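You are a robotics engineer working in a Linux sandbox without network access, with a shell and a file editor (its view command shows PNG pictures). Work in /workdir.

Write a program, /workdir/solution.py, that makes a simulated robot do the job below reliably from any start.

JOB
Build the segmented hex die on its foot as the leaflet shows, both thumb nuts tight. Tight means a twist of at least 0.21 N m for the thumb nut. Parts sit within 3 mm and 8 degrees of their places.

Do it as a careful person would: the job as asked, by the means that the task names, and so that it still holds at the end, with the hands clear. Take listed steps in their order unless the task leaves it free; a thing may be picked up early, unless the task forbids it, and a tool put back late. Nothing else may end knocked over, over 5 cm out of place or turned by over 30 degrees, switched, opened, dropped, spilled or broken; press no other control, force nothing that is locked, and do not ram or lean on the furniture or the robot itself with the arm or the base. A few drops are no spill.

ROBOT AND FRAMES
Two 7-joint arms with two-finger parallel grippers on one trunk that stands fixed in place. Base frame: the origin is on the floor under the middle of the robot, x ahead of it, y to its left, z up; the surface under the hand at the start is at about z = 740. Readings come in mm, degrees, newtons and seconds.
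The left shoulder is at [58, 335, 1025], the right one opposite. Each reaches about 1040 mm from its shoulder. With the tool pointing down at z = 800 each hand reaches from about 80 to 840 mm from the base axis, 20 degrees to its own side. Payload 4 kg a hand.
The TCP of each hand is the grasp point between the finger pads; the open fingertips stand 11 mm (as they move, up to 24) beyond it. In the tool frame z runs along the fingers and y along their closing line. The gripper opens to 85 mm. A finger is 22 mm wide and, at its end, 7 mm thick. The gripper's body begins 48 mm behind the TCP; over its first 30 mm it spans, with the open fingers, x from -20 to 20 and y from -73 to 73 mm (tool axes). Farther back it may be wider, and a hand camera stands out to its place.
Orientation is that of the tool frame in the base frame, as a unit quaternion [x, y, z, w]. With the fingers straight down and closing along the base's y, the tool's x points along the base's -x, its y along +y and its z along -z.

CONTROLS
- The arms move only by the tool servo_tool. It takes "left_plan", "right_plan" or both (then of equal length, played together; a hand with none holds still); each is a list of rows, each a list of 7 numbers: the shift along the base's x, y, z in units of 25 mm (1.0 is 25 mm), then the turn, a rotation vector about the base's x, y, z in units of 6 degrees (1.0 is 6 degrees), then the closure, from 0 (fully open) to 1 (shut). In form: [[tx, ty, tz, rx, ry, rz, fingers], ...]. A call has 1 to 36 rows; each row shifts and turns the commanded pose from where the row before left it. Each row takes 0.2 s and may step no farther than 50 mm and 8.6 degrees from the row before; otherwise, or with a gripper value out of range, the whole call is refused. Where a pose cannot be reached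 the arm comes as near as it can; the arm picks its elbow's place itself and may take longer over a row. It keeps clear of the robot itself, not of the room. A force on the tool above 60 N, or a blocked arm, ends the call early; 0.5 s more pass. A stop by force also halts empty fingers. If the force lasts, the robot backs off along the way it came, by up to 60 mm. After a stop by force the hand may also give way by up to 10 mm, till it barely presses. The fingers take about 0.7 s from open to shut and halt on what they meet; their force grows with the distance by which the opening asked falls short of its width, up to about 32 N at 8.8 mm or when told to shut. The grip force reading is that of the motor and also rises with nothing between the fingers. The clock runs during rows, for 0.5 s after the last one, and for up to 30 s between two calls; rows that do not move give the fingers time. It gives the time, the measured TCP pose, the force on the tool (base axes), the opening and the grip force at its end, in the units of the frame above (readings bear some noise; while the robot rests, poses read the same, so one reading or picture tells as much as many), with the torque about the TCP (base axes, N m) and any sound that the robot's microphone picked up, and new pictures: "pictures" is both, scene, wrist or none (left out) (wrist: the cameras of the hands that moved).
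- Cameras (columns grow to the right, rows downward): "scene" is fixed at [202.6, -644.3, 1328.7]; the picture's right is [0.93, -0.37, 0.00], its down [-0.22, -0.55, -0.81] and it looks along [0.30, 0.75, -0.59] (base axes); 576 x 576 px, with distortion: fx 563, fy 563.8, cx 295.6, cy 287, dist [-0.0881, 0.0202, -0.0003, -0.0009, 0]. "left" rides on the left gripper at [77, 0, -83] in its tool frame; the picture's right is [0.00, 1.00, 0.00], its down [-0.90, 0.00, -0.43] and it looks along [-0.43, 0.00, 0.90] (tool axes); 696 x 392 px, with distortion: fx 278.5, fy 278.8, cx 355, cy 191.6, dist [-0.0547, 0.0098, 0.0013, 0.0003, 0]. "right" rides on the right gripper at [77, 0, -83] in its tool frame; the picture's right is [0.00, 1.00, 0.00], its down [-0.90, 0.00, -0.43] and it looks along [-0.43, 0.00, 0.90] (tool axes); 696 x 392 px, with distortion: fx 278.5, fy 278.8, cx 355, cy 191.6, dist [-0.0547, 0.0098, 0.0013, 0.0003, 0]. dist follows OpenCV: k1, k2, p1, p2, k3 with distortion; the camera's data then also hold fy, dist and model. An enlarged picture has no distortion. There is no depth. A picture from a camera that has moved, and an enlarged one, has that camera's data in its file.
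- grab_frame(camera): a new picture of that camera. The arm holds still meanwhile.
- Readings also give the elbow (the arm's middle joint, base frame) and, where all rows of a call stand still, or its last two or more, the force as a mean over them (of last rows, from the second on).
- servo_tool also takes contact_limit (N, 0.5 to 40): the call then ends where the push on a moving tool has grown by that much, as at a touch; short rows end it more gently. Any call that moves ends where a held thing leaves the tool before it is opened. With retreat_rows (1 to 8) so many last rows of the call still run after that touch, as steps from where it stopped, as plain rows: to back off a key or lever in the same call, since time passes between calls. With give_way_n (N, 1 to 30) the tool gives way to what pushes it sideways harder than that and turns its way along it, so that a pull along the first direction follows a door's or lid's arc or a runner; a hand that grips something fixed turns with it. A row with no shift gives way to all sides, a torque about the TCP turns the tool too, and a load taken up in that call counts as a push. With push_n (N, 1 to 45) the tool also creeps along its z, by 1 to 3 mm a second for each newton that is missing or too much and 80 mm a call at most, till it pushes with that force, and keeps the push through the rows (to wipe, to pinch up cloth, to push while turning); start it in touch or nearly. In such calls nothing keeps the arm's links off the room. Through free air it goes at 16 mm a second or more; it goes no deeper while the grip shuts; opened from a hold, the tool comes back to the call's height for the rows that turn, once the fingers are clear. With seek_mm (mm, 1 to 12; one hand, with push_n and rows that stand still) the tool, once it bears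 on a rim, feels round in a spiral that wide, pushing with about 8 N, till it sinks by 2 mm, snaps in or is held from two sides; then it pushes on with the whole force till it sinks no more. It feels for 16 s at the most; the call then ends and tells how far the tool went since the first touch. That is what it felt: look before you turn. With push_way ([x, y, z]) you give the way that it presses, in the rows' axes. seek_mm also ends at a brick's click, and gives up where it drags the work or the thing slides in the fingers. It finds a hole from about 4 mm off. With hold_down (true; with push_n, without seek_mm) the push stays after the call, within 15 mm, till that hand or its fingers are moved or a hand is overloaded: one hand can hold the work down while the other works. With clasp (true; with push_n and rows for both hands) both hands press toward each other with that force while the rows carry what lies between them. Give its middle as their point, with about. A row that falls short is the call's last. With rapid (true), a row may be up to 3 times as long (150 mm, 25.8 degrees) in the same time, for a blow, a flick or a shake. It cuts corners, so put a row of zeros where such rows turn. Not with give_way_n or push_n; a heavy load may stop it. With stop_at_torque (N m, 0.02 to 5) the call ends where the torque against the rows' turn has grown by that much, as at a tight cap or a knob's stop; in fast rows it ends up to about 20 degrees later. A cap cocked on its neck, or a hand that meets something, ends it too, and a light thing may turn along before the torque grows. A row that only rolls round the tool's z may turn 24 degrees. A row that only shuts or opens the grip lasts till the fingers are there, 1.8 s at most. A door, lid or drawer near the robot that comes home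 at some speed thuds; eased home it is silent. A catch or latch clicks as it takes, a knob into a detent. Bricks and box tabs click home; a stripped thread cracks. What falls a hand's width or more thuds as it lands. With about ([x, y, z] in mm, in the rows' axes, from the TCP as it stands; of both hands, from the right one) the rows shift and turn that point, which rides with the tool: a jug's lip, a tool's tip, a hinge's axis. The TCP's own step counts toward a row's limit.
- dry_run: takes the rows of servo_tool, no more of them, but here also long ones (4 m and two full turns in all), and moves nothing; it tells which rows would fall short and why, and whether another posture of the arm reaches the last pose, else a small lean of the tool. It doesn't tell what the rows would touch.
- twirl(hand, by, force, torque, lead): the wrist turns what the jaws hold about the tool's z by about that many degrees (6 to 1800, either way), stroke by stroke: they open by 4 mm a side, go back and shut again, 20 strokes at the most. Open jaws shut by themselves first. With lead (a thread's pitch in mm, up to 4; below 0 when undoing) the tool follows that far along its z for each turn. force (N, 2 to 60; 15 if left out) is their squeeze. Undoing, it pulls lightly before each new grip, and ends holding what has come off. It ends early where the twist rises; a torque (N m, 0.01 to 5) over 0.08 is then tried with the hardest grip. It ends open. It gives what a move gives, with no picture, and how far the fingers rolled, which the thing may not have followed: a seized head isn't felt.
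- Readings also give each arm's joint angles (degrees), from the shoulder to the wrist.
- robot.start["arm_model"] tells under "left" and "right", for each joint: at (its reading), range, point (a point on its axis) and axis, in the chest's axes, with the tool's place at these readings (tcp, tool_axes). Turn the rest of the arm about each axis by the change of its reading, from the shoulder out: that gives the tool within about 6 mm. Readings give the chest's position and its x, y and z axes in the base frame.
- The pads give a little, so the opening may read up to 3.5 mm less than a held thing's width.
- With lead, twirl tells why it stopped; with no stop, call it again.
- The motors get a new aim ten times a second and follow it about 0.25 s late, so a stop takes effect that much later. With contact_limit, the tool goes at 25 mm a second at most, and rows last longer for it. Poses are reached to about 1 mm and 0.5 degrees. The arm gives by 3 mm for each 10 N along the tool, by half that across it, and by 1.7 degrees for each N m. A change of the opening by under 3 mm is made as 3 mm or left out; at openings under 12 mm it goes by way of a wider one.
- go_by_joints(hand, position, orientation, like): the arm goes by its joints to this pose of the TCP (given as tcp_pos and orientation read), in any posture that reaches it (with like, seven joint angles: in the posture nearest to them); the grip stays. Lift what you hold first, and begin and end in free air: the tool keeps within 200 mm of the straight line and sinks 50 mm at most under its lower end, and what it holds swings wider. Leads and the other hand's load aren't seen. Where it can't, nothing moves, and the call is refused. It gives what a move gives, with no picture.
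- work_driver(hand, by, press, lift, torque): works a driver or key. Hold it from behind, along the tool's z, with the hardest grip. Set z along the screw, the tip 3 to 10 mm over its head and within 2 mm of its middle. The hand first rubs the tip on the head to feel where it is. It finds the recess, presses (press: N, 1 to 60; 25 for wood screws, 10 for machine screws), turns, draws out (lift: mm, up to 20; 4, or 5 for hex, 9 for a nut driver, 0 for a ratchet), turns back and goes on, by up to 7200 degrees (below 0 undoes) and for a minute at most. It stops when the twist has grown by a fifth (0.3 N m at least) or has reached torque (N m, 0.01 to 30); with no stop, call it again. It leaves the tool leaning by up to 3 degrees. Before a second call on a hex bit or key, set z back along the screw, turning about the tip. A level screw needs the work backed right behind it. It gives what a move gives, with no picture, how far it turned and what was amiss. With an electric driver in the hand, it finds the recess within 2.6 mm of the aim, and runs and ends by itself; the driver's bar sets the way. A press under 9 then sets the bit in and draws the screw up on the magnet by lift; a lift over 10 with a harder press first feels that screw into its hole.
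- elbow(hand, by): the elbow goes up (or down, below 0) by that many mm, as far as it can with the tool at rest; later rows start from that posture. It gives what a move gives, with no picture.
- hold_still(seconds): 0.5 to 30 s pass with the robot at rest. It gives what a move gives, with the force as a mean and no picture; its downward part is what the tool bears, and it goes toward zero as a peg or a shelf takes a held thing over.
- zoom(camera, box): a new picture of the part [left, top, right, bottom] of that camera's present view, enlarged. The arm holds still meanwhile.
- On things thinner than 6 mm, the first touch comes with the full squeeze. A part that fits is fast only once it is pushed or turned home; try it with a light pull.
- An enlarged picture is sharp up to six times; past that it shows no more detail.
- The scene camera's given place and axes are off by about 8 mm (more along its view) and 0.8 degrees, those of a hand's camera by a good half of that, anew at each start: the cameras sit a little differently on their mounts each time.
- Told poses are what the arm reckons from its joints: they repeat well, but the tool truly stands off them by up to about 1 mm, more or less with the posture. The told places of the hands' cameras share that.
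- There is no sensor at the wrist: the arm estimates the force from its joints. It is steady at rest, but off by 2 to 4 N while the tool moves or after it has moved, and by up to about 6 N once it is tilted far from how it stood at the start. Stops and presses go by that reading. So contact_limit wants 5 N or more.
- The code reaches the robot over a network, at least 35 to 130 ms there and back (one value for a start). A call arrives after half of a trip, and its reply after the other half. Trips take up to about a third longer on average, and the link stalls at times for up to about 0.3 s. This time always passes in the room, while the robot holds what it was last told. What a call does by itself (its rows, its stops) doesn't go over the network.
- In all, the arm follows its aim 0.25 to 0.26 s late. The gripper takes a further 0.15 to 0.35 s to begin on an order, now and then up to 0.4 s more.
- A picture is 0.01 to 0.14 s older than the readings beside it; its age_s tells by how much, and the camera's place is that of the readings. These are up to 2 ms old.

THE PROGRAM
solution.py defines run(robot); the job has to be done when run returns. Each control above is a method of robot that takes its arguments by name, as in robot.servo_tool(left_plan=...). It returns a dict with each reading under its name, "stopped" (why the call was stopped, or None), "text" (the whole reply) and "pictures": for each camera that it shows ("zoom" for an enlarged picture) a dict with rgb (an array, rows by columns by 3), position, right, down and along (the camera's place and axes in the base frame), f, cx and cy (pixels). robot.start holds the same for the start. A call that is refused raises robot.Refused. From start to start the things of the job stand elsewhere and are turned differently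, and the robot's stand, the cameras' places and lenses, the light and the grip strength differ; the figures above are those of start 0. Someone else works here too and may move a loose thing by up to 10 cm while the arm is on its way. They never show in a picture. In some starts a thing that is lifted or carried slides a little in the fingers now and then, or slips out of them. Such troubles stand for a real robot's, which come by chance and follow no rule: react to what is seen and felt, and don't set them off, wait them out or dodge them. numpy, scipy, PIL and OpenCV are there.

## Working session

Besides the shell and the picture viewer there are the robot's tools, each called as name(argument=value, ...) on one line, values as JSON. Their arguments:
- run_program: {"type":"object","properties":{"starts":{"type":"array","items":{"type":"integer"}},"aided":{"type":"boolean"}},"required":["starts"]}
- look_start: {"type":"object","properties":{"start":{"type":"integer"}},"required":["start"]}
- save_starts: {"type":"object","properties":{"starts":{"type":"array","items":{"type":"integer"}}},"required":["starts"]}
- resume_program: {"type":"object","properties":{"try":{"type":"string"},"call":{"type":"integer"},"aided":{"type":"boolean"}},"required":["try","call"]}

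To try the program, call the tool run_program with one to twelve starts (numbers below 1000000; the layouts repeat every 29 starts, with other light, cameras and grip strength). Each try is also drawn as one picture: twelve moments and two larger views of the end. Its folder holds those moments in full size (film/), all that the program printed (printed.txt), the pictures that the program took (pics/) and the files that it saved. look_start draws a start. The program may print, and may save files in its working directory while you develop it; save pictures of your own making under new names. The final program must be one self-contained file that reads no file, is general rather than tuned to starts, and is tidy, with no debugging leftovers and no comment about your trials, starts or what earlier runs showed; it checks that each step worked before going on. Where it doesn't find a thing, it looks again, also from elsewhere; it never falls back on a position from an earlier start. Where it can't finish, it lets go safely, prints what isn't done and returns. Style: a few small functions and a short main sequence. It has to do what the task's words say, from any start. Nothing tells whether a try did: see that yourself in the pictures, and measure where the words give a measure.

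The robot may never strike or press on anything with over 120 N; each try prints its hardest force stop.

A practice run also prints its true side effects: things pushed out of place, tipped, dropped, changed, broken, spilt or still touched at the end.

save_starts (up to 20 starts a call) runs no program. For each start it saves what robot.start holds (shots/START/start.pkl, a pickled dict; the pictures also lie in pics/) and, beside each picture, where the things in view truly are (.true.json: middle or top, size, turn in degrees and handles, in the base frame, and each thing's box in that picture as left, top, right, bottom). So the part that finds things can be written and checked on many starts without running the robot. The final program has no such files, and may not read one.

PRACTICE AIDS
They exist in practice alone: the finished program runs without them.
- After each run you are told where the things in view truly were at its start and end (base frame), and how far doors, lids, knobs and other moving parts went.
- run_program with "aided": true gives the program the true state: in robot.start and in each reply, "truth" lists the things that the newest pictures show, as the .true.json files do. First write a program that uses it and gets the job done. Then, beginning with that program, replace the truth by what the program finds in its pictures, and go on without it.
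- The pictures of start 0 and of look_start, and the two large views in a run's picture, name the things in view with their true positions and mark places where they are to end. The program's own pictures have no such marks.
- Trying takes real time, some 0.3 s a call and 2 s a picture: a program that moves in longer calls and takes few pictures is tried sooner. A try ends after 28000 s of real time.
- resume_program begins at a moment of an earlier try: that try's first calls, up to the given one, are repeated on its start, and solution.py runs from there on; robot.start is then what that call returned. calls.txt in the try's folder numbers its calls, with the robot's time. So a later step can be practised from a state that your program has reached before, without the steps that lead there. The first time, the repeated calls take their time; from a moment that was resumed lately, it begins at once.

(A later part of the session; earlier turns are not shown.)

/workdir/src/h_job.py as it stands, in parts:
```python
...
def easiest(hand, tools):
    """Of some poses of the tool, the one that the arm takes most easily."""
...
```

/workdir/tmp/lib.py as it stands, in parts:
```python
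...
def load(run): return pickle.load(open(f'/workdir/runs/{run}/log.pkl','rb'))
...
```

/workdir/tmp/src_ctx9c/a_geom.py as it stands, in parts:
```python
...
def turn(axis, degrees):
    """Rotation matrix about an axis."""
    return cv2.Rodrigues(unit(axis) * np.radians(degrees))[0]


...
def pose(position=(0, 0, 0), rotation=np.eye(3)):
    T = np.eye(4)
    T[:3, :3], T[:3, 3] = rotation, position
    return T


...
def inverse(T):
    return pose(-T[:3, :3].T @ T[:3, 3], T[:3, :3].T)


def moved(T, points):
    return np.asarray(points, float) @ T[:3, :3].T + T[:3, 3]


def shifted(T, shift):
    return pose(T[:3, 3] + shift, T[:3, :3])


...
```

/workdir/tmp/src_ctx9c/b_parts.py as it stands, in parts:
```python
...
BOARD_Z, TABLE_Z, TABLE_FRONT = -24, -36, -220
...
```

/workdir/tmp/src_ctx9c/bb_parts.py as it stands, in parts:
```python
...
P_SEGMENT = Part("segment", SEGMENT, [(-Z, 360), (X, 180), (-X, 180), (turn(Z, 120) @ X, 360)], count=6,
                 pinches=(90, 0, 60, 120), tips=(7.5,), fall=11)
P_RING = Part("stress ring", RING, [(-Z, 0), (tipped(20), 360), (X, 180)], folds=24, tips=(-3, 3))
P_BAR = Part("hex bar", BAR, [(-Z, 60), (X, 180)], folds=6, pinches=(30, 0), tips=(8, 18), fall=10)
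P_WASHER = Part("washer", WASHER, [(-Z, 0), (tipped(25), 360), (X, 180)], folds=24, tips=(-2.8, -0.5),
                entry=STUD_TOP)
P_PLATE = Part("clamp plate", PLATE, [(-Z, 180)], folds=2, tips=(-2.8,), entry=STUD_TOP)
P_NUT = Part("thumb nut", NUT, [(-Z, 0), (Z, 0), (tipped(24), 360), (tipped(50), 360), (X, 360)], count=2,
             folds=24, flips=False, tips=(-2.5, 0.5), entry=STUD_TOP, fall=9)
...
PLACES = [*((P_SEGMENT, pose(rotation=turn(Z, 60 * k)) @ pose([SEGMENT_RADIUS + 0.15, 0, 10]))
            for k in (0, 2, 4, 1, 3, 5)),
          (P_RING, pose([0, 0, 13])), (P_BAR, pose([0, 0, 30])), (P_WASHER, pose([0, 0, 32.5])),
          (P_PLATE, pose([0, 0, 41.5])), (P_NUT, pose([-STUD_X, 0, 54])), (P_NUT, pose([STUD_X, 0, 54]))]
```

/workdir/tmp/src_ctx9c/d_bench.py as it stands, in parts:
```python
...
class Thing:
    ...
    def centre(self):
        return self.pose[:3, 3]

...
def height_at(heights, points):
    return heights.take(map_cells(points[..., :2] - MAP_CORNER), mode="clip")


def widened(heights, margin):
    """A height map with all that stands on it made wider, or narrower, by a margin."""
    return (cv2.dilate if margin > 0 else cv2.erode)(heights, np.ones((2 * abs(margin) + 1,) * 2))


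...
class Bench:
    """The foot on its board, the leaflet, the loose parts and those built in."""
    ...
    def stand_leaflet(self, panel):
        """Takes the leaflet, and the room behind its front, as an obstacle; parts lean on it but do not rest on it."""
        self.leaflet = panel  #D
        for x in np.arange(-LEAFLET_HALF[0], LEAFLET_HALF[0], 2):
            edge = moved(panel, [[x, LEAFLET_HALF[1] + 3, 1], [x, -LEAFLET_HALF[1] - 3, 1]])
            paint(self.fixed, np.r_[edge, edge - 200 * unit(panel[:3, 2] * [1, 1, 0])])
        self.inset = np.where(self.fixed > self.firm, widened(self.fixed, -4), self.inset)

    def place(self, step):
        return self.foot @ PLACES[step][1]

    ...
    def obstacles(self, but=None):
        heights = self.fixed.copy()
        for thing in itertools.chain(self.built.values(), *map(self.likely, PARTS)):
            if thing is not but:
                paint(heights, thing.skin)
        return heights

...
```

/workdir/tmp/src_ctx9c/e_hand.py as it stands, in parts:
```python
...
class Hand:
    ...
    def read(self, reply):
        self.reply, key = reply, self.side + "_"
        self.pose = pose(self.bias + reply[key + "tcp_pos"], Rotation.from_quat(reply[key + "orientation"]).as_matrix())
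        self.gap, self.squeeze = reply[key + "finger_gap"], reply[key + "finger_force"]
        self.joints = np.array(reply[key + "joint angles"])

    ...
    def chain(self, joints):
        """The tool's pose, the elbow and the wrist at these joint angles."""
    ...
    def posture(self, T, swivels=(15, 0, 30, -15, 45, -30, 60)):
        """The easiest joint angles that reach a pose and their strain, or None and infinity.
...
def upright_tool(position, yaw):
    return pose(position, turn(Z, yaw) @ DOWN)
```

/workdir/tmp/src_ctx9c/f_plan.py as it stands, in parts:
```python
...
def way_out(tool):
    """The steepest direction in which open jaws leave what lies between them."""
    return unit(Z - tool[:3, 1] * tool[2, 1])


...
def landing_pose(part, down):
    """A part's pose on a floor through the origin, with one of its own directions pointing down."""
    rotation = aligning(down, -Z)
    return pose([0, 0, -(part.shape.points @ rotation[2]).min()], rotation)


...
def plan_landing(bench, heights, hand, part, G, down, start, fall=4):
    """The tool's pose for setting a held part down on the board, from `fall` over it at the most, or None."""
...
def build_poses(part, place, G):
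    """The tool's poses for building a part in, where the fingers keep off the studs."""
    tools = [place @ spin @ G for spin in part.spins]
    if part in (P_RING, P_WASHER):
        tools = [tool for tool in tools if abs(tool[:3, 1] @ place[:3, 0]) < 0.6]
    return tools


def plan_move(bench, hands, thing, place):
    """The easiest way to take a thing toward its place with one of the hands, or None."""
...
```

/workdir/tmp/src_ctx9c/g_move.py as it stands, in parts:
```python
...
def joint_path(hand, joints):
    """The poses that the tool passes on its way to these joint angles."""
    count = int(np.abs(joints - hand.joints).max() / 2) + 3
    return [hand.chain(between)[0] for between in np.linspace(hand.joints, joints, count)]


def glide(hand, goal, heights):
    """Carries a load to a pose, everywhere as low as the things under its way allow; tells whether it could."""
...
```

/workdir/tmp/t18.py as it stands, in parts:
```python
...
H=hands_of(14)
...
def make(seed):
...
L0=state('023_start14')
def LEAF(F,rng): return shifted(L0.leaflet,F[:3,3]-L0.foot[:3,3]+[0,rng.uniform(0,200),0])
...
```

```bash
cd /workdir && cat src/a_geom.py | sed -n 1,110p; cat src/b_parts.py; nproc; free -g | head -2
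```

```text
"""Builds the segmented hex die on its foot.

The hand cameras are calibrated on the foot, and the parts are found by fitting their edges to the pictures.
Each part is taken, stood upright if need be, lined up by sight, lowered by touch and then inspected.
Lengths are in mm, angles in degrees, and poses are 4 x 4 matrices in the base frame unless told otherwise.
"""
import collections
import contextlib
import copy
import functools
import itertools

import cv2
import numpy as np
from scipy.optimize import least_squares
from scipy.spatial import ConvexHull
from scipy.spatial.transform import Rotation

# ---------------------------------------------------------------- geometry

X, Y, Z = np.eye(3)


def unit(v):
    v = np.asarray(v, float)
    return v / np.maximum(np.linalg.norm(v, axis=-1, keepdims=True), 1e-9)


def turn(axis, degrees):
    """Rotation matrix about an axis."""
    return cv2.Rodrigues(unit(axis) * np.radians(degrees))[0]


def rotvec(matrix):
    """Rotation vector of a matrix, in degrees."""
    return Rotation.from_matrix(matrix).as_rotvec(degrees=True)


def pose(position=(0, 0, 0), rotation=np.eye(3)):
    T = np.eye(4)
    T[:3, :3], T[:3, 3] = rotation, position
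    return T


def twist(v):
    """Small motion from a shift (mm) and a rotation vector (radians)."""
    return pose(v[:3], cv2.Rodrigues(np.array(v[3:6], float))[0])


def inverse(T):
    return pose(-T[:3, :3].T @ T[:3, 3], T[:3, :3].T)


def moved(T, points):
    return np.asarray(points, float) @ T[:3, :3].T + T[:3, 3]


def shifted(T, shift):
    return pose(T[:3, 3] + shift, T[:3, :3])


def angle_between(a, b):
    return np.degrees(np.arccos(np.clip(unit(a) @ unit(b), -1, 1)))


def heading(v):
    """The turn about z from x to a direction."""
    return np.degrees(np.arctan2(v[1], v[0]))


def apart(A, B):
    """The distance and the angle between two poses."""
    return np.linalg.norm(A[:3, 3] - B[:3, 3]), np.linalg.norm(rotvec(A[:3, :3] @ B[:3, :3].T))


def aligning(a, b):
    """The smallest rotation that takes direction a to direction b."""
    axis = np.cross(a, b)
    if np.linalg.norm(axis) < 1e-6:
        axis = np.cross(a, [0.3, 0.9, 0.1])
    return turn(axis, angle_between(a, b))


RIDGE, VALLEY, SMOOTH = range(3)


class Loft:
    """A convex outline swept through a profile of (offset, height) pairs.

    The profile runs with the material on its left. `sides` holds (direction in degrees, distance)
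    of the outline's sides; without it the outline is a point, and the loft is a turned shape.
    """

    def __init__(self, profile, sides=None, at=(0, 0), hollow=False):
        self.profile, self.at, self.hollow = np.array(profile, float), np.array(at, float), hollow
        self.round = sides is None
        count = int(np.clip(self.profile[:, 0].max() * 3, 24, 60)) // 4 * 4
        sides = np.array([(360 * i / count, 0) for i in range(count)] if self.round else sides, float)
        self.normals = np.c_[np.cos(np.radians(sides[:, 0])), np.sin(np.radians(sides[:, 0]))]
        self.distances = sides[:, 1]

    def corners(self, offset, height):
        pairs = np.stack([self.normals, np.roll(self.normals, 1, 0)], 1)
        if self.round:
            flat = unit(pairs.sum(1)) * offset * (1 + 3.3 / len(pairs) ** 2)
        else:
            reach = np.c_[self.distances, np.roll(self.distances, 1)] + offset
            flat = np.linalg.solve(pairs, reach[..., None])[..., 0]
        return np.c_[flat + self.at, np.full(len(flat), height)]



# ---------------------------------------------------------------- the kit

def hexagon(apothem):
    return [(60 * i, apothem) for i in range(6)]


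def rectangle(half_length, half_width):
    return [(0, half_length), (90, half_width), (180, half_length), (270, half_width)]


def prism(sides, low, high, chamfer, at=(0, 0)):
    c = chamfer
    return Loft([(-c - 1, low), (-c, low), (0, low + c), (0, high - c), (-c, high), (-c - 1, high)], sides, at)


def tube(inner, outer, half, inner_chamfer, outer_chamfer):
    a, b, middle = inner_chamfer, outer_chamfer, (inner + outer) / 2
    return Loft([(middle, -half), (outer - b, -half), (outer, b - half), (outer, half - b), (outer - b, half),
                 (inner + a, half), (inner, half - a), (inner, a - half), (inner + a, -half), (middle, -half)])


def bore(radius, half, x=0):
    return Loft([(radius + 2, half), (radius + 1, half), (radius, half - 1), (radius, 1 - half),
                 (radius + 1, -half), (radius + 2, -half)], at=(x, 0), hollow=True)


def stud(x):
    return Loft([(9, 0), (7, 0), (7, 36.5), (6.5, 37), (4, 37), (4, 58.1), (3, 60), (0, 60)], at=(x, 0))


STUD_X, STUD_TOP = 50, 60
BOARD_Z, TABLE_Z, TABLE_FRONT = -24, -36, -220
BOARD_HALF = np.array([290, 130])
SEGMENT_RADIUS = 17.15

FOOT = Shape(prism(rectangle(66, 40), BOARD_Z, 0, 0.6),
             Loft([(27, 0), (25.5, 0), (24.35, -1.15), (24.35, -8), (0, -8)], hollow=True),
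             Loft([(2, -8), (0, -8), (0, -1.15), (-1.15, 0), (-3, 0)], hexagon(10.17)),
             stud(-STUD_X), stud(STUD_X), spacing=2.5)
SEGMENT = Shape(prism([(a, 23.81 - SEGMENT_RADIUS * np.cos(np.radians(a))) for a in range(-25, 26, 10)]
                      + [(120, 8.465), (180, 6.8), (240, 8.465)], -18, 18, 0.9))
RING = Shape(tube(24.45, 29.5, 13, 1.4, 0.6))
BAR = Shape(prism(hexagon(10), -30, 30, 1.45))
WASHER = Shape(tube(12.2, 23.4, 4.5, 1, 0.6))
PLATE = Shape(prism(rectangle(63, 22), -4.5, 4.5, 0.6), bore(12.45, 4.5), bore(4.65, 4.5, -STUD_X),
              bore(4.65, 4.5, STUD_X), spacing=2.5)
NUT = Shape(Loft([(6, -8), (7.4, -8), (8, -7.4), (8, -2), (13.1, -2), (13.7, -1.3), (13.7, 7.3), (13.1, 8),
                  (4.9, 8), (4.3, 7.4), (4.3, -7.4), (4.9, -8), (6, -8)]))
2
               total        used        free      shared  buff/cache   available
Mem:               3           0           3           0           0           3
```

```bash
cd /workdir && cat > tmp/t40.py <<'E'
"""how far do carries stray?"""
exec(open('/workdir/tmp/t18.py').read().split("def job")[0])
def carry(h,B,t,m,goal):
    tool=m.T@m.G; h.aim=h.pose=shifted(tool,45*way_out(tool)); h.joints=h.posture(h.aim)[0]; h.gap=m.width; h.load=Thing(t.part,inverse(m.G))
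    if h.joints is None: h.load=None; return None
    j0=h.joints; out=[h.aim]; h.line=lambda T,step,via: out.extend(via+[T]); ok=glide(h,goal,B.obstacles(t)); 
    P=np.array([moved(T,h.load.centre) for T in out]); h.load=None; del h.line
    j1=h.posture(goal)[0]
    if j1 is not None: h.joints=j1; h.aim=h.pose=goal
    if not ok: return None
    length=np.linalg.norm(np.diff(P[:,:2],axis=0),axis=1).sum(); direct=np.linalg.norm((P[-1]-P[0])[:2])
    edge=B.foot[0,3]+TABLE_FRONT
    return dict(length=length,direct=direct,off=min(P[0,0],edge+40)-P[:,0].min(),xmin=P[:,0].min()-edge,xmax=P[:,0].max()-B.foot[0,3],zmax=P[:,2].max()-752,dj=j1-j0)
def job(seed):
    if seed==-1:
        F=pose([405,-40,776],turn(Z,-90)); B=Bench(F); B.stand_leaflet(LEAF(F,np.random.default_rng(0))); T=pose([254,-74,740],turn(Z,0))@landing_pose(P_SEGMENT,X); print(T); t=Thing(P_SEGMENT,T,100,1); k=1
    else: B,t,k=make(seed)
    part=t.part; step=[s for s,(q,p) in enumerate(PLACES) if q is part][0]; res=[]
    for h in H: h.joints=h.posture(upright_tool([430,230*h.sign,1060],20*h.sign))[0]; h.pose=h.aim=h.chain(h.joints)[0]
    for n in range(4):
        B.loose=[t]; h=H[int(t.centre[1]>0)]; t0=time.process_time()
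        m=plan_move(B,[h,h.other],t,B.place(step))
        if m is None: res.append((seed,'NOPLAN',part.name,k,t.centre,None)); break
        h=m.hand
        if not m.downs:
            h.joints=m.joints; tool=easiest(h,build_poses(part,B.place(step),m.G))
            res.append((seed,'build',part.name,k,t.centre,carry(h,B,t,m,shifted(tool,70*Z)))); break
        tool=m.T@m.G; j=h.posture(shifted(tool,45*way_out(tool)))[0]
        la=plan_landing(B,widened(B.obstacles(t),2),h,part,m.G,m.downs[0],m.joints if j is None else j)
        c=carry(h,B,t,m,shifted(la,22*Z))
        if c: c['cpu']=time.process_time()-t0; c['side']=h.side
        res.append((seed,'turn',part.name,k,t.centre,c))
        t=Thing(part,la@inverse(m.G),100,1)
    else: res.append((seed,'LOOP',part.name,k,t.centre,None))
    return res
if __name__=='__main__':
    a,b=map(int,sys.argv[1:3])
    with mp.Pool(os.cpu_count()) as P: R=sum(P.map(job,range(a,b) if len(sys.argv)<5 else [int(x) for x in sys.argv[4].split(",")],1),[])
    pickle.dump(R,open(sys.argv[3],'wb'))
    import collections; print(collections.Counter((r[1],r[5] is None) for r in R))
    for kind in 'build','turn':
        C=[r[5] for r in R if r[1]==kind and r[5]]
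        for key in 'length','off','xmin','xmax','zmax','cpu':
            if C and key in C[0]: print(kind,key,np.percentile([c[key] for c in C],[0,5,25,50,75,90,95,100]).round())
    for r in R:
        if r[5] and (r[5]['off']>15 or r[5]['length']>r[5]['direct']*1.5+150): print(*r[:5],{k:(np.round(v) if k!='side' else v) for k,v in r[5].items()})
E
time python tmp/t40.py -1 400 tmp/r40_old.pkl 2>&1 | cut -c1-260 | tail -70
```

```text
[[  0.     0.     1.   254.  ]
 [  0.     1.     0.   -74.  ]
 [ -1.     0.     0.   746.75]
 [  0.     0.     0.     1.  ]]
Counter({('build', False): 399, ('turn', False): 182, ('LOOP', True): 1, ('NOPLAN', True): 1})
build length [ 66. 111. 167. 237. 309. 383. 404. 487.]
build off [-180. -180. -180. -144.  -87.  -37.    0.    0.]
build xmin [  0.  38. 127. 184. 220. 220. 220. 220.]
build xmax [  0.   0.   0.  10.  45. 108. 158. 213.]
build zmax [104. 104. 114. 126. 148. 148. 148. 165.]
turn length [  0.  30.  78. 119. 167. 221. 263. 480.]
turn off [-288. -252. -164.  -90.  -13.    0.    4.   41.]
turn xmin [ -1.   9.  53. 130. 204. 256. 292. 328.]
turn xmax [-108. -108.  -76.  -26.   49.  108.  172.  219.]
turn zmax [38. 40. 44. 52. 59. 68. 74. 99.]
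turn cpu [1. 1. 2. 2. 3. 4. 4. 5.]
2 turn hex bar 1 [ 359.26 -261.02  750.  ] {'length': np.float64(166.0), 'direct': np.float64(101.0), 'off': np.float64(25.0), 'xmin': np.float64(-1.0), 'xmax': np.float64(-108.0), 'zmax': np.float64(52.0), 'dj': array([-34.,  26.,   8., -29., -59.,  23., 145.
6 turn thumb nut 1 [383.   120.   765.69] {'length': np.float64(325.0), 'direct': np.float64(41.0), 'off': np.float64(1.0), 'xmin': np.float64(39.0), 'xmax': np.float64(-72.0), 'zmax': np.float64(59.0), 'dj': array([-53.,  11.,   4., -29., -91.,   3., 131.]), 
13 turn segment 3 [368.97 399.31 748.47] {'length': np.float64(209.0), 'direct': np.float64(139.0), 'off': np.float64(17.0), 'xmin': np.float64(17.0), 'xmax': np.float64(-72.0), 'zmax': np.float64(41.0), 'dj': array([-28.,  17.,   5.,  -8., -61.,  -1., 149.]),
96 turn segment 2 [569.03 150.53 758.8 ] {'length': np.float64(363.0), 'direct': np.float64(14.0), 'off': np.float64(-37.0), 'xmin': np.float64(77.0), 'xmax': np.float64(14.0), 'zmax': np.float64(52.0), 'dj': array([ -43.,   23.,    6.,   -8., -114.,   16.,   
130 turn thumb nut 1 [523.   160.   765.69] {'length': np.float64(263.0), 'direct': np.float64(41.0), 'off': np.float64(-77.0), 'xmin': np.float64(117.0), 'xmax': np.float64(18.0), 'zmax': np.float64(59.0), 'dj': array([-44.,  15.,   4., -14., -86.,   7., 101.
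133 turn segment 1 [ 498.17 -139.16  758.75] {'length': np.float64(248.0), 'direct': np.float64(47.0), 'off': np.float64(-103.0), 'xmin': np.float64(143.0), 'xmax': np.float64(43.0), 'zmax': np.float64(52.0), 'dj': array([-39.,  27.,   6., -15., -81.,  24., 10
144 turn thumb nut 1 [ 405.   -250.    765.69] {'length': np.float64(326.0), 'direct': np.float64(40.0), 'off': np.float64(-53.0), 'xmin': np.float64(93.0), 'xmax': np.float64(0.0), 'zmax': np.float64(59.0), 'dj': array([-59.,   8.,   3., -19., -86.,  -7., 133
146 turn thumb nut 1 [ 627.   -200.    765.69] {'length': np.float64(229.0), 'direct': np.float64(27.0), 'off': np.float64(-162.0), 'xmin': np.float64(202.0), 'xmax': np.float64(90.0), 'zmax': np.float64(59.0), 'dj': array([-42.,   8.,   1.,  13., -88., -16., 
194 turn thumb nut 1 [555.   320.   765.69] {'length': np.float64(259.0), 'direct': np.float64(27.0), 'off': np.float64(-58.0), 'xmin': np.float64(98.0), 'xmax': np.float64(0.0), 'zmax': np.float64(59.0), 'dj': array([-46.,  15.,   4.,  -2., -86.,   1., 104.])
195 turn hex bar 1 [ 451.72 -390.02  762.  ] {'length': np.float64(211.0), 'direct': np.float64(39.0), 'off': np.float64(-151.0), 'xmin': np.float64(191.0), 'xmax': np.float64(72.0), 'zmax': np.float64(55.0), 'dj': array([-41.,  23.,   6., -14., -72.,  13., 12
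209 turn hex bar 1 [346.06  93.12 750.  ] {'length': np.float64(202.0), 'direct': np.float64(67.0), 'off': np.float64(38.0), 'xmin': np.float64(2.0), 'xmax': np.float64(-108.0), 'zmax': np.float64(52.0), 'dj': array([-53.,  29.,  -8.,  -8., -63.,   3., 131.]),
228 turn stress ring 1 [ 708.52 -288.    769.49] {'length': np.float64(480.0), 'direct': np.float64(123.0), 'off': np.float64(-203.0), 'xmin': np.float64(243.0), 'xmax': np.float64(204.0), 'zmax': np.float64(62.0), 'dj': array([ -17.,   15.,    4.,  -28., -158
264 turn thumb nut 1 [423.   170.   765.69] {'length': np.float64(307.0), 'direct': np.float64(54.0), 'off': np.float64(-75.0), 'xmin': np.float64(115.0), 'xmax': np.float64(18.0), 'zmax': np.float64(59.0), 'dj': array([-51.,  35.,  -4., -28., -93.,  19.,  99.
285 turn stress ring 1 [ 335.28 -435.43  769.49] {'length': np.float64(223.0), 'direct': np.float64(87.0), 'off': np.float64(41.0), 'xmin': np.float64(-1.0), 'xmax': np.float64(-90.0), 'zmax': np.float64(62.0), 'dj': array([-46.,  17.,   6., -18., -68.,   3., 
322 turn segment 1 [ 439.4  -326.62  758.75] {'length': np.float64(233.0), 'direct': np.float64(40.0), 'off': np.float64(-107.0), 'xmin': np.float64(147.0), 'xmax': np.float64(34.0), 'zmax': np.float64(52.0), 'dj': array([-58.,  31.,  -7.,  -7., -68.,   6., 11
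343 turn thumb nut 1 [ 369.   -150.    765.69] {'length': np.float64(307.0), 'direct': np.float64(75.0), 'off': np.float64(-49.0), 'xmin': np.float64(89.0), 'xmax': np.float64(-20.0), 'zmax': np.float64(66.0), 'dj': array([ -22.,   32.,    8.,  -38., -107.,   
392 turn segment 3 [363.29 -85.39 748.47] {'length': np.float64(161.0), 'direct': np.float64(106.0), 'off': np.float64(24.0), 'xmin': np.float64(4.0), 'xmax': np.float64(-108.0), 'zmax': np.float64(45.0), 'dj': array([-53.,  20.,   5.,  -7., -60.,   8., 142.])
real	3m59.638s
user	7m52.804s
sys	0m1.204s
```

```bash
cd /workdir && cat > solution.py <<'E'
def run(robot):
    print(robot.start["stopped"], "|", robot.start["text"].replace("\n", " | "))
E
```

```text
(no output)
```

resume_program(try="035_start103", call=233)

```text
start 103: the program ran to its end; ended at 521 s after 0 calls; force stops 0; side effects: hexdie segment4 is still touched; picture: runs/037_start103/film.png
truly, at the start (base frame, mm): carbide segment middle [425.0, -168.0, 770.0], turned 69.0 degrees; carbide segment middle [283.0, -231.0, 770.0], turned -146.0 degrees; carbide segment middle [506.0, -290.0, 770.0], turned 79.0 degrees; carbide segment middle [254.0, -74.0, 747.0], turned -90.0 degrees; carbide segment middle [473.0, -118.0, 770.0], turned 152.0 degrees; carbide segment middle [359.0, -307.0, 770.0], turned 47.0 degrees; stress ring middle [300.0, 6.0, 765.0], turned 1.0 degrees; hexagon setting bar middle [429.0, -323.0, 782.0], turned 70.0 degrees; face washer middle [283.0, 113.0, 756.0], turned 146.0 degrees; clamp plate middle [493.0, 160.0, 764.0], turned -90.0 degrees; thumb nut middle [525.0, -51.0, 760.0], turned -110.0 degrees; thumb nut middle [386.0, 62.0, 760.0], turned 28.0 degrees; hex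 die leaflet middle [674.0, -3.0, 873.0], turned -91.0 degrees; die foot middle [405.0, -40.0, 794.0], turned -90.0 degrees; hex die board middle [405.0, -40.0, 750.0], turned -90.0 degrees
truly, at the end (base frame, mm): carbide segment middle [390.0, -32.0, 786.0], turned 150.0 degrees; carbide segment middle [405.0, -57.0, 786.0], turned -90.0 degrees; carbide segment middle [-3.0, 54.0, 791.0], turned 118.0 degrees; carbide segment middle [420.0, -31.0, 786.0], turned 30.0 degrees; stress ring middle [300.0, 6.0, 765.0], turned 1.0 degrees; hexagon setting bar middle [429.0, -323.0, 782.0], turned 70.0 degrees; clamp plate middle [493.0, 160.0, 764.0], turned -90.0 degrees; thumb nut middle [525.0, -51.0, 760.0], turned -110.0 degrees; thumb nut middle [386.0, 62.0, 760.0], turned 28.0 degrees; cloth middle [526.0, -720.0, 761.0], its own corners [[436.0, -805.0, 750.0], [436.0, -699.0, 747.0], [604.0, -714.0, 741.0], [538.0, -823.0, 746.0]], 23% lying open; die foot middle [405.0, -40.0, 794.0], turned -90.0 degrees; hex die board middle [405.0, -40.0, 750.0], turned -90.0 degrees
None | clock: 521.2 | left_tcp_pos: [16.9, 44.0, 807.0] | left_orientation: [0.856, -0.377, -0.353, -0.005] | left_contact_force: [1.0, -0.4, -2.8] | left_torque: [-0.04, 0.11, -0.18] | left_finger_gap: 20.8 | left_finger_force: 21.3 | left_joint angles: [54.0, 45.4, -21.0, 115.9, -19.2, 51.5, -9.3] | left_elbow: [240.0, 92.1, 1322.1] | right_tcp_pos: [379.8, -600.1, 1080.0] | right_orientation: [0.499, 0.866, 0.001, 0.002] | right_contact_force: [0.0, 0.7, 0.0] | right_torque: [0.02, 0.04, 0.1] | right_finger_gap: 85.2 | right_finger_force: 0.1 | right_joint angles: [-66.6, 18.2, -36.7, 82.2, 10.7, 83.0, 150.1] | right_elbow: [104.8, -450.1, 1426.2] | left joints allow a turn about the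 tool's z of: [290.0, -200.0] | chest position: [-0.0, 0.0, 1024.8] | chest axes: [[1.0, 0.0, 0.0], [0.0, 1.0, 0.0], [0.0, 0.0, 1.0]]
```

resume_program(try="035_start103", call=231)

```text
start 103: the program ran to its end; ended at 513 s after 0 calls; force stops 0; side effects: hexdie segment4 is still touched; picture: runs/038_start103/film.png
truly, at the start (base frame, mm): carbide segment middle [425.0, -168.0, 770.0], turned 69.0 degrees; carbide segment middle [283.0, -231.0, 770.0], turned -146.0 degrees; carbide segment middle [506.0, -290.0, 770.0], turned 79.0 degrees; carbide segment middle [254.0, -74.0, 747.0], turned -90.0 degrees; carbide segment middle [473.0, -118.0, 770.0], turned 152.0 degrees; carbide segment middle [359.0, -307.0, 770.0], turned 47.0 degrees; stress ring middle [300.0, 6.0, 765.0], turned 1.0 degrees; hexagon setting bar middle [429.0, -323.0, 782.0], turned 70.0 degrees; face washer middle [283.0, 113.0, 756.0], turned 146.0 degrees; clamp plate middle [493.0, 160.0, 764.0], turned -90.0 degrees; thumb nut middle [525.0, -51.0, 760.0], turned -110.0 degrees; thumb nut middle [386.0, 62.0, 760.0], turned 28.0 degrees; hex die leaflet middle [674.0, -3.0, 873.0], turned -91.0 degrees; die foot middle [405.0, -40.0, 794.0], turned -90.0 degrees; hex die board middle [405.0, -40.0, 750.0], turned -90.0 degrees
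truly, at the end (base frame, mm): carbide segment middle [390.0, -32.0, 786.0], turned 150.0 degrees; carbide segment middle [405.0, -57.0, 786.0], turned -90.0 degrees; carbide segment middle [420.0, -31.0, 786.0], turned 30.0 degrees; hexagon setting bar middle [429.0, -323.0, 782.0], turned 70.0 degrees; clamp plate middle [493.0, 160.0, 764.0], turned -90.0 degrees; thumb nut middle [525.0, -51.0, 760.0], turned -110.0 degrees; thumb nut middle [386.0, 62.0, 760.0], turned 28.0 degrees; die foot middle [405.0, -40.0, 794.0], turned -90.0 degrees; hex die board middle [405.0, -40.0, 750.0], turned -90.0 degrees; cloth middle [526.0, -720.0, 761.0], its own corners [[436.0, -805.0, 750.0], [436.0, -699.0, 747.0], [604.0, -714.0, 741.0], [538.0, -823.0, 746.0]], 23% lying open; hex die leaflet middle [674.0, -3.0, 873.0], turned -91.0 degrees
None | clock: 512.8 | left_tcp_pos: [237.9, -73.3, 810.5] | left_orientation: [-0.004, 0.985, 0.002, 0.173] | left_contact_force: [-0.3, 1.5, -4.6] | left_torque: [-0.13, -0.12, -0.23] | left_finger_gap: 20.8 | left_finger_force: 21.3 | left_joint angles: [63.1, 38.3, -24.0, 111.7, 54.1, 44.2, 53.7] | left_elbow: [182.0, 102.1, 1357.1] | right_tcp_pos: [379.8, -600.2, 1080.0] | right_orientation: [0.499, 0.866, 0.001, 0.002] | right_contact_force: [-0.3, 0.3, -0.2] | right_torque: [0.07, 0.03, 0.11] | right_finger_gap: 85.2 | right_finger_force: 0.1 | right_joint angles: [-66.6, 18.2, -36.7, 82.2, 10.7, 83.0, 150.1] | right_elbow: [104.8, -450.1, 1426.2] | left joints allow a turn about the tool's z of: [130.0, -210.0] | chest position: [-0.0, 0.0, 1024.8] | chest axes: [[1.0, 0.0, 0.0], [0.0, 1.0, 0.0], [0.0, 0.0, 1.0]]
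```

```bash
cd /workdir && cp tmp/solution_final_b.py solution.py
```

```text
(no output)
```

```bash
cd /workdir && cat > tmp/t41.py <<'E'
exec(open('/workdir/tmp/t18.py').read().split("def job")[0])
def scene():
    F=pose([405,-40,776],turn(Z,-90)); B=Bench(F); B.stand_leaflet(shifted(L0.leaflet,np.array([674,-3,873])-np.array([L0.leaflet[0,3],L0.leaflet[1,3],873])))
    B.built={k:Thing(P_SEGMENT,B.place(k)) for k in range(5)}
    B.loose=[Thing(p,pose(c,turn(Z,y)),100,1) for p,c,y in [(P_RING,[300,6,765],0),(P_BAR,[429,-323,782],70),(P_WASHER,[283,113,756.5],0),(P_PLATE,[493,160,764.5],-90),(P_NUT,[525,-51,760],0),(P_NUT,[386,62,760],0)]]
    return B
B=scene(); T=pose([254,-74,740],turn(Z,0))@landing_pose(P_SEGMENT,X); t=Thing(P_SEGMENT,T,100,1); B.loose.append(t)
for h in H: h.joints=h.posture(upright_tool([430,230*h.sign,1060],20*h.sign))[0]; h.pose=h.aim=h.chain(h.joints)[0]
h=H[1]
t0=time.time(); m=plan_move(B,[H[0],H[1]],t,B.place(5)); print(m.hand.side,m.joints,m.downs,m.width,m.cost,time.time()-t0,(m.T@m.G)[:3,2:].T)
m=plan_move(B,[H[1],H[0]],t,B.place(5)); print(m.hand.side,m.joints,m.downs,m.width,m.cost,(m.T@m.G)[:3,2:].T)
B.loose.pop()
h.joints=np.array([63.1, 38.3, -24.0, 111.7, 54.1, 44.2, 53.7]); h.aim=h.pose=h.chain(h.joints)[0]; h.gap=20.8; print(h.pose)
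for roll in (0,-30,30):
  for pitch in (-6,0,6):
    L=pose(rotation=turn(Y,pitch))@inverse(m.G)@pose(rotation=turn(Z,roll)); h.load=Thing(P_SEGMENT,L)
    for down in m.downs:
        t0=time.time(); la=plan_landing(B,widened(B.obstacles(),2),h,P_SEGMENT,inverse(L),down,h.joints)
        if la is None: print(roll,pitch,down,None); continue
        j=h.posture(shifted(la,22*Z))[0]; P=np.array([moved(T,L[:3,3]) for T in joint_path(h,j)])
        print(roll,pitch,down,la[:3,3],la[:3,2],j,'xmin %.0f'%P[:,0].min(),'%.1fs'%(time.time()-t0)); break
E
python tmp/t41.py
```

```text
left [ 64.81  43.45 -22.03 112.67  61.17  40.5   46.27] (array([-0., -0., -1.]), array([ 1., -0.,  0.])) 23.7 16.023977878451866 1.3709323406219482 [[  0.34   0.    -0.94]
 [238.55 -74.   766.69]]
left [ 64.81  43.45 -22.03 112.67  61.17  40.5   46.27] (array([-0., -0., -1.]), array([ 1., -0.,  0.])) 23.7 15.023977878451866 [[  0.34   0.    -0.94]
 [238.55 -74.   766.69]]
[[ -0.94  -0.01   0.34 240.16]
 [ -0.01   1.     0.01 -71.82]
 [ -0.34   0.    -0.94 807.65]
 [  0.     0.     0.     1.  ]]
0 -6 [-0. -0. -1.] None
0 -6 [ 1. -0.  0.] [281.55 -80.   778.74] [ 0.24  0.   -0.97] [ 54.84  39.92 -23.42 106.72  45.88  41.05  70.58] xmin 258 0.5s
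0 0 [-0. -0. -1.] [ 314.27 -210.03  785.45] [-0.81 -0.47 -0.34] [ 32.37  77.48 -15.14  54.83 -48.02  85.48 131.31] xmin 214 0.3s
0 6 [-0. -0. -1.] [ 314.27 -210.03  785.45] [-0.78 -0.45 -0.44] [ 33.01  73.76 -15.51  57.85 -44.31  80.9  129.56] xmin 222 0.3s
-30 -6 [-0. -0. -1.] None
-30 -6 [ 1. -0.  0.] None
-30 0 [-0. -0. -1.] [ 314.27 -210.03  785.45] [-0.81 -0.47 -0.34] [ 32.37  77.48 -15.14  54.83 -48.02  85.48 131.31] xmin 214 0.3s
-30 6 [-0. -0. -1.] [ 314.27 -210.03  785.45] [-0.78 -0.45 -0.44] [ 33.01  73.76 -15.51  57.85 -44.31  80.9  129.56] xmin 222 0.3s
30 -6 [-0. -0. -1.] None
30 -6 [ 1. -0.  0.] None
30 0 [-0. -0. -1.] [ 314.27 -210.03  785.45] [-0.81 -0.47 -0.34] [ 32.37  77.48 -15.14  54.83 -48.02  85.48 131.31] xmin 214 0.3s
30 6 [-0. -0. -1.] [ 314.27 -210.03  785.45] [-0.78 -0.45 -0.44] [ 33.01  73.76 -15.51  57.85 -44.31  80.9  129.56] xmin 222 0.3s
```

```bash
cd /workdir && cat > tmp/t42.py <<'E'
exec(open('/workdir/tmp/t41.py').read().split("for roll in")[0])
rng=np.random.default_rng(0)
for n in range(40):
    roll=rng.choice([0,-25,25,-12,12]); pitch=rng.uniform(-3,8)
    L=shifted(pose(rotation=turn(Y,pitch))@inverse(m.G)@pose(rotation=turn(Z,roll)),[rng.uniform(-2,2),0,rng.uniform(-1,4)]); h.load=Thing(P_SEGMENT,L)
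    for down,fall in [(d,4) for d in m.downs]+[((h.pose@L)[2,:3]*-1,30)]:
        t0=time.time(); la=plan_landing(B,widened(B.obstacles(),2),h,P_SEGMENT,inverse(L),down,h.joints,fall)
        if la is None: continue
        j=h.posture(shifted(la,22*Z))[0]; P=np.array([moved(T,L[:3,3]) for T in joint_path(h,j)])
        print(roll,round(pitch),down,la[:3,3],la[:3,2],np.round(j),'xmin %.0f'%P[:,0].min(),'%.1fs'%(time.time()-t0)); break
    else: print(roll,round(pitch),None)
print(h.limits)
E
python tmp/t42.py | tail -48 | cut -c1-170
```

```text
 [  0.     0.     0.     1.  ]]
12 0 [-0. -0. -1.] [ 363.35 -226.29  786.87] [-0.63 -0.7  -0.34] [ 27.  73. -15.  67. -59.  71. 135.] xmin 207 0.3s
-12 6 [-0. -0. -1.] [ 281.95 -223.28  784.86] [ 0.6  -0.67 -0.44] [  51.   70.  -47.  123.  146.   90. -143.] xmin 253 0.3s
12 3 [-0. -0. -1.] [ 319.31 -192.75  785.05] [-0.88 -0.28 -0.39] [ 32.  84. -30.  38. -27.  96. 123.] xmin 236 0.3s
-12 -3 [-0. -0. -1.] [ 319.91 -225.46  787.44] [ 0.64 -0.71 -0.29] [103.  69.  30. 122. 151.  63. 150.] xmin 255 0.3s
-12 -1 [-0. -0. -1.] [ 349.37 -225.26  784.63] [-0.7  -0.63 -0.32] [ 29.  76. -15.  61. -55.  77. 133.] xmin 208 0.3s
-12 0 [-0. -0. -1.] [ 347.14 -227.27  785.45] [-0.7  -0.63 -0.35] [ 30.  75. -15.  62. -55.  76. 132.] xmin 211 0.3s
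0 4 [-0. -0. -1.] [ 316.12 -208.96  785.77] [-0.79 -0.46 -0.41] [ 33.  75. -15.  57. -45.  82. 130.] xmin 220 0.3s
0 1 [-0. -0. -1.] [ 318.05 -207.85  785.01] [-0.81 -0.47 -0.36] [ 32.  77. -15.  55. -47.  85. 131.] xmin 215 0.3s
-25 4 [-0. -0. -1.] [ 316.13 -211.08  785.15] [-0.83 -0.39 -0.41] [ 35.  78. -15.  48. -43.  89. 128.] xmin 230 0.3s
-12 -2 [-0. -0. -1.] [ 349.18 -225.44  785.13] [-0.7  -0.63 -0.32] [ 29.  76. -15.  61. -56.  77. 133.] xmin 208 0.3s
-25 2 [-0. -0. -1.] [ 318.69 -209.89  785.41] [-0.84 -0.39 -0.38] [ 34.  79. -15.  46. -44.  91. 128.] xmin 227 0.3s
-25 1 [-0. -0. -1.] [ 315.68 -211.29  785.4 ] [-0.85 -0.39 -0.36] [ 34.  80. -15.  46. -45.  92. 128.] xmin 226 0.3s
-12 1 [-0. -0. -1.] [ 299.6  -222.9   787.08] [ 0.63 -0.7  -0.35] [  50.   73.  -45.  123.  153.   95. -144.] xmin 257 0.3s
25 -1 [-0. -0. -1.] [ 313.02 -228.78  784.8 ] [-0.77 -0.54 -0.33] [ 32.  76. -15.  59. -52.  80. 132.] xmin 202 0.3s
-25 6 [-0. -0. -1.] [ 317.43 -210.47  787.86] [-0.82 -0.38 -0.43] [ 35.  77. -15.  49. -42.  88. 127.] xmin 232 0.3s
12 -2 [-0. -0. -1.] [ 364.05 -225.5   786.43] [-0.64 -0.71 -0.3 ] [ 27.  75. -15.  66. -60.  73. 136.] xmin 202 0.3s
12 6 [-0. -0. -1.] [ 314.89 -194.19  786.1 ] [-0.86 -0.28 -0.43] [ 32.  82. -30.  42. -25.  93. 122.] xmin 240 0.3s
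25 1 [-0. -0. -1.] [ 312.56 -229.11  786.38] [-0.76 -0.53 -0.37] [ 33.  75. -15.  60. -51.  79. 131.] xmin 206 0.3s
-12 0 [-0. -0. -1.] [ 348.   -226.5   784.81] [-0.7  -0.63 -0.35] [ 29.  75. -15.  62. -55.  76. 132.] xmin 211 0.3s
25 7 [-0. -0. -1.] [277.8  -81.68 785.72] [ 0.88  0.08 -0.46] [ 119.   63.   33.  106.   47.   44. -146.] xmin 253 0.3s
25 7 [-0. -0. -1.] [ 352.   -206.7   787.39] [-0.73 -0.51 -0.46] [ 30.  73. -16.  57. -45.  79. 128.] xmin 238 0.3s
-12 2 [-0. -0. -1.] [ 282.43 -223.82  786.53] [ 0.62 -0.69 -0.38] [  52.   72.  -46.  123.  149.   94. -145.] xmin 256 0.3s
-25 7 [-0. -0. -1.] [ 317.25 -210.56  786.88] [-0.8  -0.38 -0.46] [ 35.  76. -15.  50. -41.  87. 127.] xmin 234 0.3s
12 2 [-0. -0. -1.] [ 334.14 -204.82  786.47] [ 0.69 -0.62 -0.38] [  47.   72.  -46.  122.  148.   94. -145.] xmin 256 0.3s
0 5 [-0. -0. -1.] [ 317.45 -208.19  786.24] [-0.78 -0.45 -0.42] [ 33.  74. -15.  57. -45.  82. 130.] xmin 220 0.3s
25 -2 [-0. -0. -1.] [ 316.4  -226.42  785.72] [-0.78 -0.54 -0.31] [ 32.  77. -15.  58. -53.  81. 132.] xmin 200 0.3s
-12 -3 [-0. -0. -1.] [ 316.87 -222.09  787.22] [ 0.64 -0.71 -0.3 ] [103.  69.  30. 123. 150.  63. 150.] xmin 257 0.3s
12 8 [-0. -0. -1.] [ 318.61 -192.98  788.49] [-0.84 -0.27 -0.46] [ 32.  80. -30.  42. -24.  92. 122.] xmin 243 0.3s
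-25 6 [-0. -0. -1.] [ 315.17 -211.53  785.6 ] [-0.81 -0.38 -0.44] [ 35.  77. -15.  49. -42.  88. 127.] xmin 232 0.3s
12 6 [-0. -0. -1.] [ 316.95 -193.52  784.07] [-0.86 -0.28 -0.44] [ 32.  82. -30.  41. -25.  93. 122.] xmin 239 0.3s
25 2 [-0. -0. -1.] [ 313.26 -228.62  783.56] [-0.76 -0.53 -0.37] [ 33.  75. -15.  60. -51.  78. 131.] xmin 205 0.3s
25 5 [-0. -0. -1.] [ 312.86 -228.9   784.68] [-0.74 -0.52 -0.42] [ 33.  73. -16.  61. -49.  76. 130.] xmin 210 0.3s
12 -3 [-0. -0. -1.] [ 352.84 -205.45  787.2 ] [ 0.71 -0.64 -0.3 ] [101.  69.  30. 121. 147.  60. 152.] xmin 256 0.3s
-12 7 [-0. -0. -1.] [ 330.08 -193.2   788.46] [ 0.85 -0.27 -0.46] [  67.   63.  -34.  106.  111.   85. -154.] xmin 256 0.3s
-12 1 [-0. -0. -1.] [ 299.33 -222.59  787.07] [ 0.63 -0.69 -0.35] [  50.   73.  -45.  123.  153.   95. -145.] xmin 257 0.3s
0 3 [-0. -0. -1.] [ 314.11 -210.12  786.42] [-0.8  -0.46 -0.39] [ 33.  75. -15.  57. -46.  83. 130.] xmin 219 0.3s
-25 -1 [-0. -0. -1.] [ 370.73 -168.61  787.02] [ 0.77 -0.54 -0.33] [101.  67.  31. 123. 142.  55. 152.] xmin 257 0.3s
12 3 [-0. -0. -1.] [ 318.71 -192.95  786.47] [-0.87 -0.28 -0.4 ] [ 32.  83. -30.  39. -26.  96. 122.] xmin 237 0.3s
0 0 [-0. -0. -1.] [ 316.68 -208.64  786.85] [-0.81 -0.47 -0.34] [ 32.  77. -15.  55. -48.  86. 131.] xmin 215 0.3s
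25 4 [-0. -0. -1.] [ 314.58 -227.69  784.12] [-0.75 -0.52 -0.41] [ 33.  74. -15.  61. -49.  77. 131.] xmin 207 0.3s
[[-175.  175.]
 [-126.  126.]
 [-175.  175.]
 [   2.  145.]
 [-175.  175.]
 [-117.  117.]
 [-175.  175.]]
```

```bash
cd /workdir && cat > tmp/t43.py <<'E'
"""carries of parts near the front edge, with a perturbed hold"""
exec(open('/workdir/tmp/t40.py').read().split("def job")[0])
def make_front(seed):
    for n in range(200):
        B,t,k=make(seed*1000+n)
        if t.centre[0]<B.foot[0,3]-110 and (k or t.part is P_SEGMENT and n>50) and B.foot[0,3]<460: break
    rng=np.random.default_rng(seed); others=[]
    B.built={s:Thing(P_SEGMENT,B.place(s)) for s in range(5)} if t.part is P_SEGMENT else {}
    for p in (P_RING,P_BAR,P_WASHER,P_NUT,P_NUT):
        for _ in range(50):
            c=B.foot[:3,3]+[rng.uniform(-110,120),rng.uniform(-280,280),-24+p.half]
            if p is not t.part and height_at(widened(B.fixed,30),c)<753 and all(np.linalg.norm((c-o.centre)[:2])>75 for o in others+[t]): others.append(Thing(p,pose(c),100,1)); break
    return B,t,k,others,rng
def job(seed):
    B,t,k,others,rng=make_front(seed)
    part=t.part; step=[s for s,(q,p) in enumerate(PLACES) if q is part and s not in B.built][0]; res=[]
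    for h in H: h.joints=h.posture(upright_tool([430,230*h.sign,1060],20*h.sign))[0]; h.pose=h.aim=h.chain(h.joints)[0]
    for n in range(5):
        B.loose=[t]+others; h=H[int(t.centre[1]>0)]; t0=time.process_time()
        m=plan_move(B,[h,h.other],t,B.place(step))
        if m is None: res.append((seed,'NOPLAN',part.name,k,t.centre,None)); break
        h=m.hand
        if not m.downs:
            h.joints=m.joints; tool=easiest(h,build_poses(part,B.place(step),m.G))
            res.append((seed,'build',part.name,k,t.centre,carry(h,B,t,m,shifted(tool,70*Z)))); break
        tool=m.T@m.G; j=h.posture(shifted(tool,45*way_out(tool)))[0]
        L=shifted(pose(rotation=turn(Y,rng.uniform(-3,5)))@inverse(m.G),[rng.uniform(-1,1),0,rng.uniform(-.5,2)]); m.G=inverse(L); m.T=tool@L
        for down,fall in [(d,4) for d in m.downs]+[(-m.T[2,:3],30)]:
            la=plan_landing(B,widened(B.obstacles(t),2),h,part,m.G,down,m.joints if j is None else j,fall)
            if la is not None: break
        else: res.append((seed,'NOLAND',part.name,k,t.centre,None)); break
        c=carry(h,B,t,m,shifted(la,22*Z))
        if c: c['cpu']=time.process_time()-t0; c['side']=h.side
        res.append((seed,'turn',part.name,k,t.centre,c))
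        T=la@inverse(m.G); t=Thing(part,T,100,1)
    else: res.append((seed,'LOOP',part.name,k,t.centre,None))
    return res
exec("if __name__"+open('/workdir/tmp/t40.py').read().split("if __name__")[1].replace("or r[5]['length']>r[5]['direct']*1.5+150","").replace(">15",">25"))
E
time python tmp/t43.py 0 200 tmp/r43_old.pkl 2>&1 | sed 's/np.float64//g' | cut -c1-250 | tail -40
```

```text
Traceback (most recent call last):
  File "/workdir/tmp/t43.py", line 2, in <module>
    exec(open('/workdir/tmp/t40.py').read().split("def job")[0])
    ~~~~^^^^^^^^^^^^^^^^^^^^^^^^^^^^^^^^^^^^^^^^^^^^^^^^^^^^^^^^
  File "<string>", line 2
    exec(open('/workdir/tmp/t18.py').read().split("
                                                  ^
SyntaxError: unterminated string literal (detected at line 2)
real	0m0.032s
user	0m0.023s
sys	0m0.012s
```

```bash
cd /workdir && sed -i '2s/.*/exec(open("\/workdir\/tmp\/t40.py").read().rsplit("\\ndef job",1)[0])/' tmp/t43.py && time python tmp/t43.py 0 200 tmp/r43_old.pkl 2>&1 | sed 's/np.float64//g' | cut -c1-250 | tail -40
```

```text
Counter({('turn', False): 228, ('build', False): 197, ('NOPLAN', True): 3})
build length [ 91. 109. 148. 205. 258. 278. 288. 335.]
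build off [-180. -165. -126.  -90.  -72.  -72.  -72.    0.]
build xmin [ 23. 112. 112. 130. 166. 202. 205. 220.]
build xmax [-15. -15. -12.   0.   3.  17.  21.  72.]
build zmax [104. 104. 114. 126. 148. 148. 148. 148.]
turn length [  6.  54. 117. 154. 194. 240. 323. 426.]
turn off [-162.  -73.  -34.   -0.    0.   12.   28.   64.]
turn xmin [-24.   1.  24.  40.  74. 104. 113. 202.]
turn xmax [-108. -108. -108.  -90.  -36.  -18.    0.   72.]
turn zmax [ 39.  40.  43.  52.  62.  78.  88. 115.]
turn cpu [1. 1. 2. 2. 3. 4. 4. 5.]
6 turn thumb nut 2 [225.7  268.35 753.69] {'length': (326.0), 'direct': (146.0), 'off': (64.0), 'xmin': (-24.0), 'xmax': (-36.0), 'zmax': (47.0), 'dj': array([-53., -10.,  34., -15., -68., -28.,  -0.]), 'cpu': (2.0), 'side': 'left'}
24 turn segment 2 [267.24  78.81 746.8 ] {'length': (236.0), 'direct': (129.0), 'off': (32.0), 'xmin': (-0.0), 'xmax': (-108.0), 'zmax': (40.0), 'dj': array([-94.,  24., -10., -11., -65.,   0., 126.]), 'cpu': (2.0), 'side': 'left'}
32 turn stress ring 1 [225.4   22.71 769.49] {'length': (348.0), 'direct': (282.0), 'off': (53.0), 'xmin': (-13.0), 'xmax': (-108.0), 'zmax': (62.0), 'dj': array([-35.,  27.,   6., -51., -82.,   7., 105.]), 'cpu': (2.0), 'side': 'left'}
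39 turn thumb nut 2 [ 365.   -120.    765.69] {'length': (394.0), 'direct': (44.0), 'off': (43.0), 'xmin': (-3.0), 'xmax': (-91.0), 'zmax': (56.0), 'dj': array([ -49.,   14.,    4.,    3., -122.,   -1.,   92.]), 'cpu': (1.0), 'side': 'left'}
46 turn washer 1 [ 239.66 -229.85  763.39] {'length': (230.0), 'direct': (115.0), 'off': (40.0), 'xmin': (-0.0), 'xmax': (-108.0), 'zmax': (56.0), 'dj': array([-60.,   7.,   3., -20., -59.,  -6., 153.]), 'cpu': (3.0), 'side': 'right'}
74 turn segment 3 [ 226.19 -146.04  748.47] {'length': (215.0), 'direct': (88.0), 'off': (28.0), 'xmin': (12.0), 'xmax': (-90.0), 'zmax': (73.0), 'dj': array([-77.,   7.,   2., -21., -63.,  -0., 150.]), 'cpu': (3.0), 'side': 'right'}
90 turn thumb nut 2 [226.78 -93.05 753.69] {'length': (412.0), 'direct': (143.0), 'off': (44.0), 'xmin': (-4.0), 'xmax': (-90.0), 'zmax': (57.0), 'dj': array([ -87.,   24.,  -10.,   -3., -112.,   -5.,  107.]), 'cpu': (1.0), 'side': 'left'}
94 turn segment 1 [ 273.8  -115.52  746.75] {'length': (188.0), 'direct': (73.0), 'off': (38.0), 'xmin': (1.0), 'xmax': (-108.0), 'zmax': (40.0), 'dj': array([-70.,  31.,  -7., -10., -58.,   6., 141.]), 'cpu': (2.0), 'side': 'right'}
99 turn hex bar 1 [ 274.11 -149.88  750.  ] {'length': (185.0), 'direct': (88.0), 'off': (33.0), 'xmin': (6.0), 'xmax': (-108.0), 'zmax': (52.0), 'dj': array([-55.,  11.,   3., -23., -61.,   5., 141.]), 'cpu': (4.0), 'side': 'right'}
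132 turn hex bar 1 [ 272.17 -135.65  750.  ] {'length': (203.0), 'direct': (75.0), 'off': (45.0), 'xmin': (-8.0), 'xmax': (-108.0), 'zmax': (52.0), 'dj': array([-72.,  27.,  -8., -11., -61.,   2., 138.]), 'cpu': (4.0), 'side': 'right'}
134 turn hex bar 1 [204.96 175.04 750.  ] {'length': (226.0), 'direct': (157.0), 'off': (34.0), 'xmin': (-13.0), 'xmax': (-108.0), 'zmax': (52.0), 'dj': array([-51.,  12.,   4., -22., -58.,   3., 151.]), 'cpu': (4.0), 'side': 'left'}
148 turn washer 1 [277.57 237.08 763.39] {'length': (224.0), 'direct': (180.0), 'off': (28.0), 'xmin': (12.0), 'xmax': (-108.0), 'zmax': (55.0), 'dj': array([-31.,   7.,   2., -17., -51., -10., 143.]), 'cpu': (2.0), 'side': 'left'}
152 turn segment 1 [206.69 132.47 746.75] {'length': (200.0), 'direct': (115.0), 'off': (28.0), 'xmin': (-7.0), 'xmax': (-108.0), 'zmax': (67.0), 'dj': array([-58.,  15.,   5., -21., -61.,   4., 146.]), 'cpu': (2.0), 'side': 'left'}
160 turn thumb nut 3 [236.84 125.33 751.32] {'length': (193.0), 'direct': (80.0), 'off': (37.0), 'xmin': (3.0), 'xmax': (-108.0), 'zmax': (55.0), 'dj': array([-29.,  13.,   4.,   7., -89.,  -8.,  41.]), 'cpu': (1.0), 'side': 'right'}
real	6m32.366s
user	12m54.788s
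sys	0m2.628s
```

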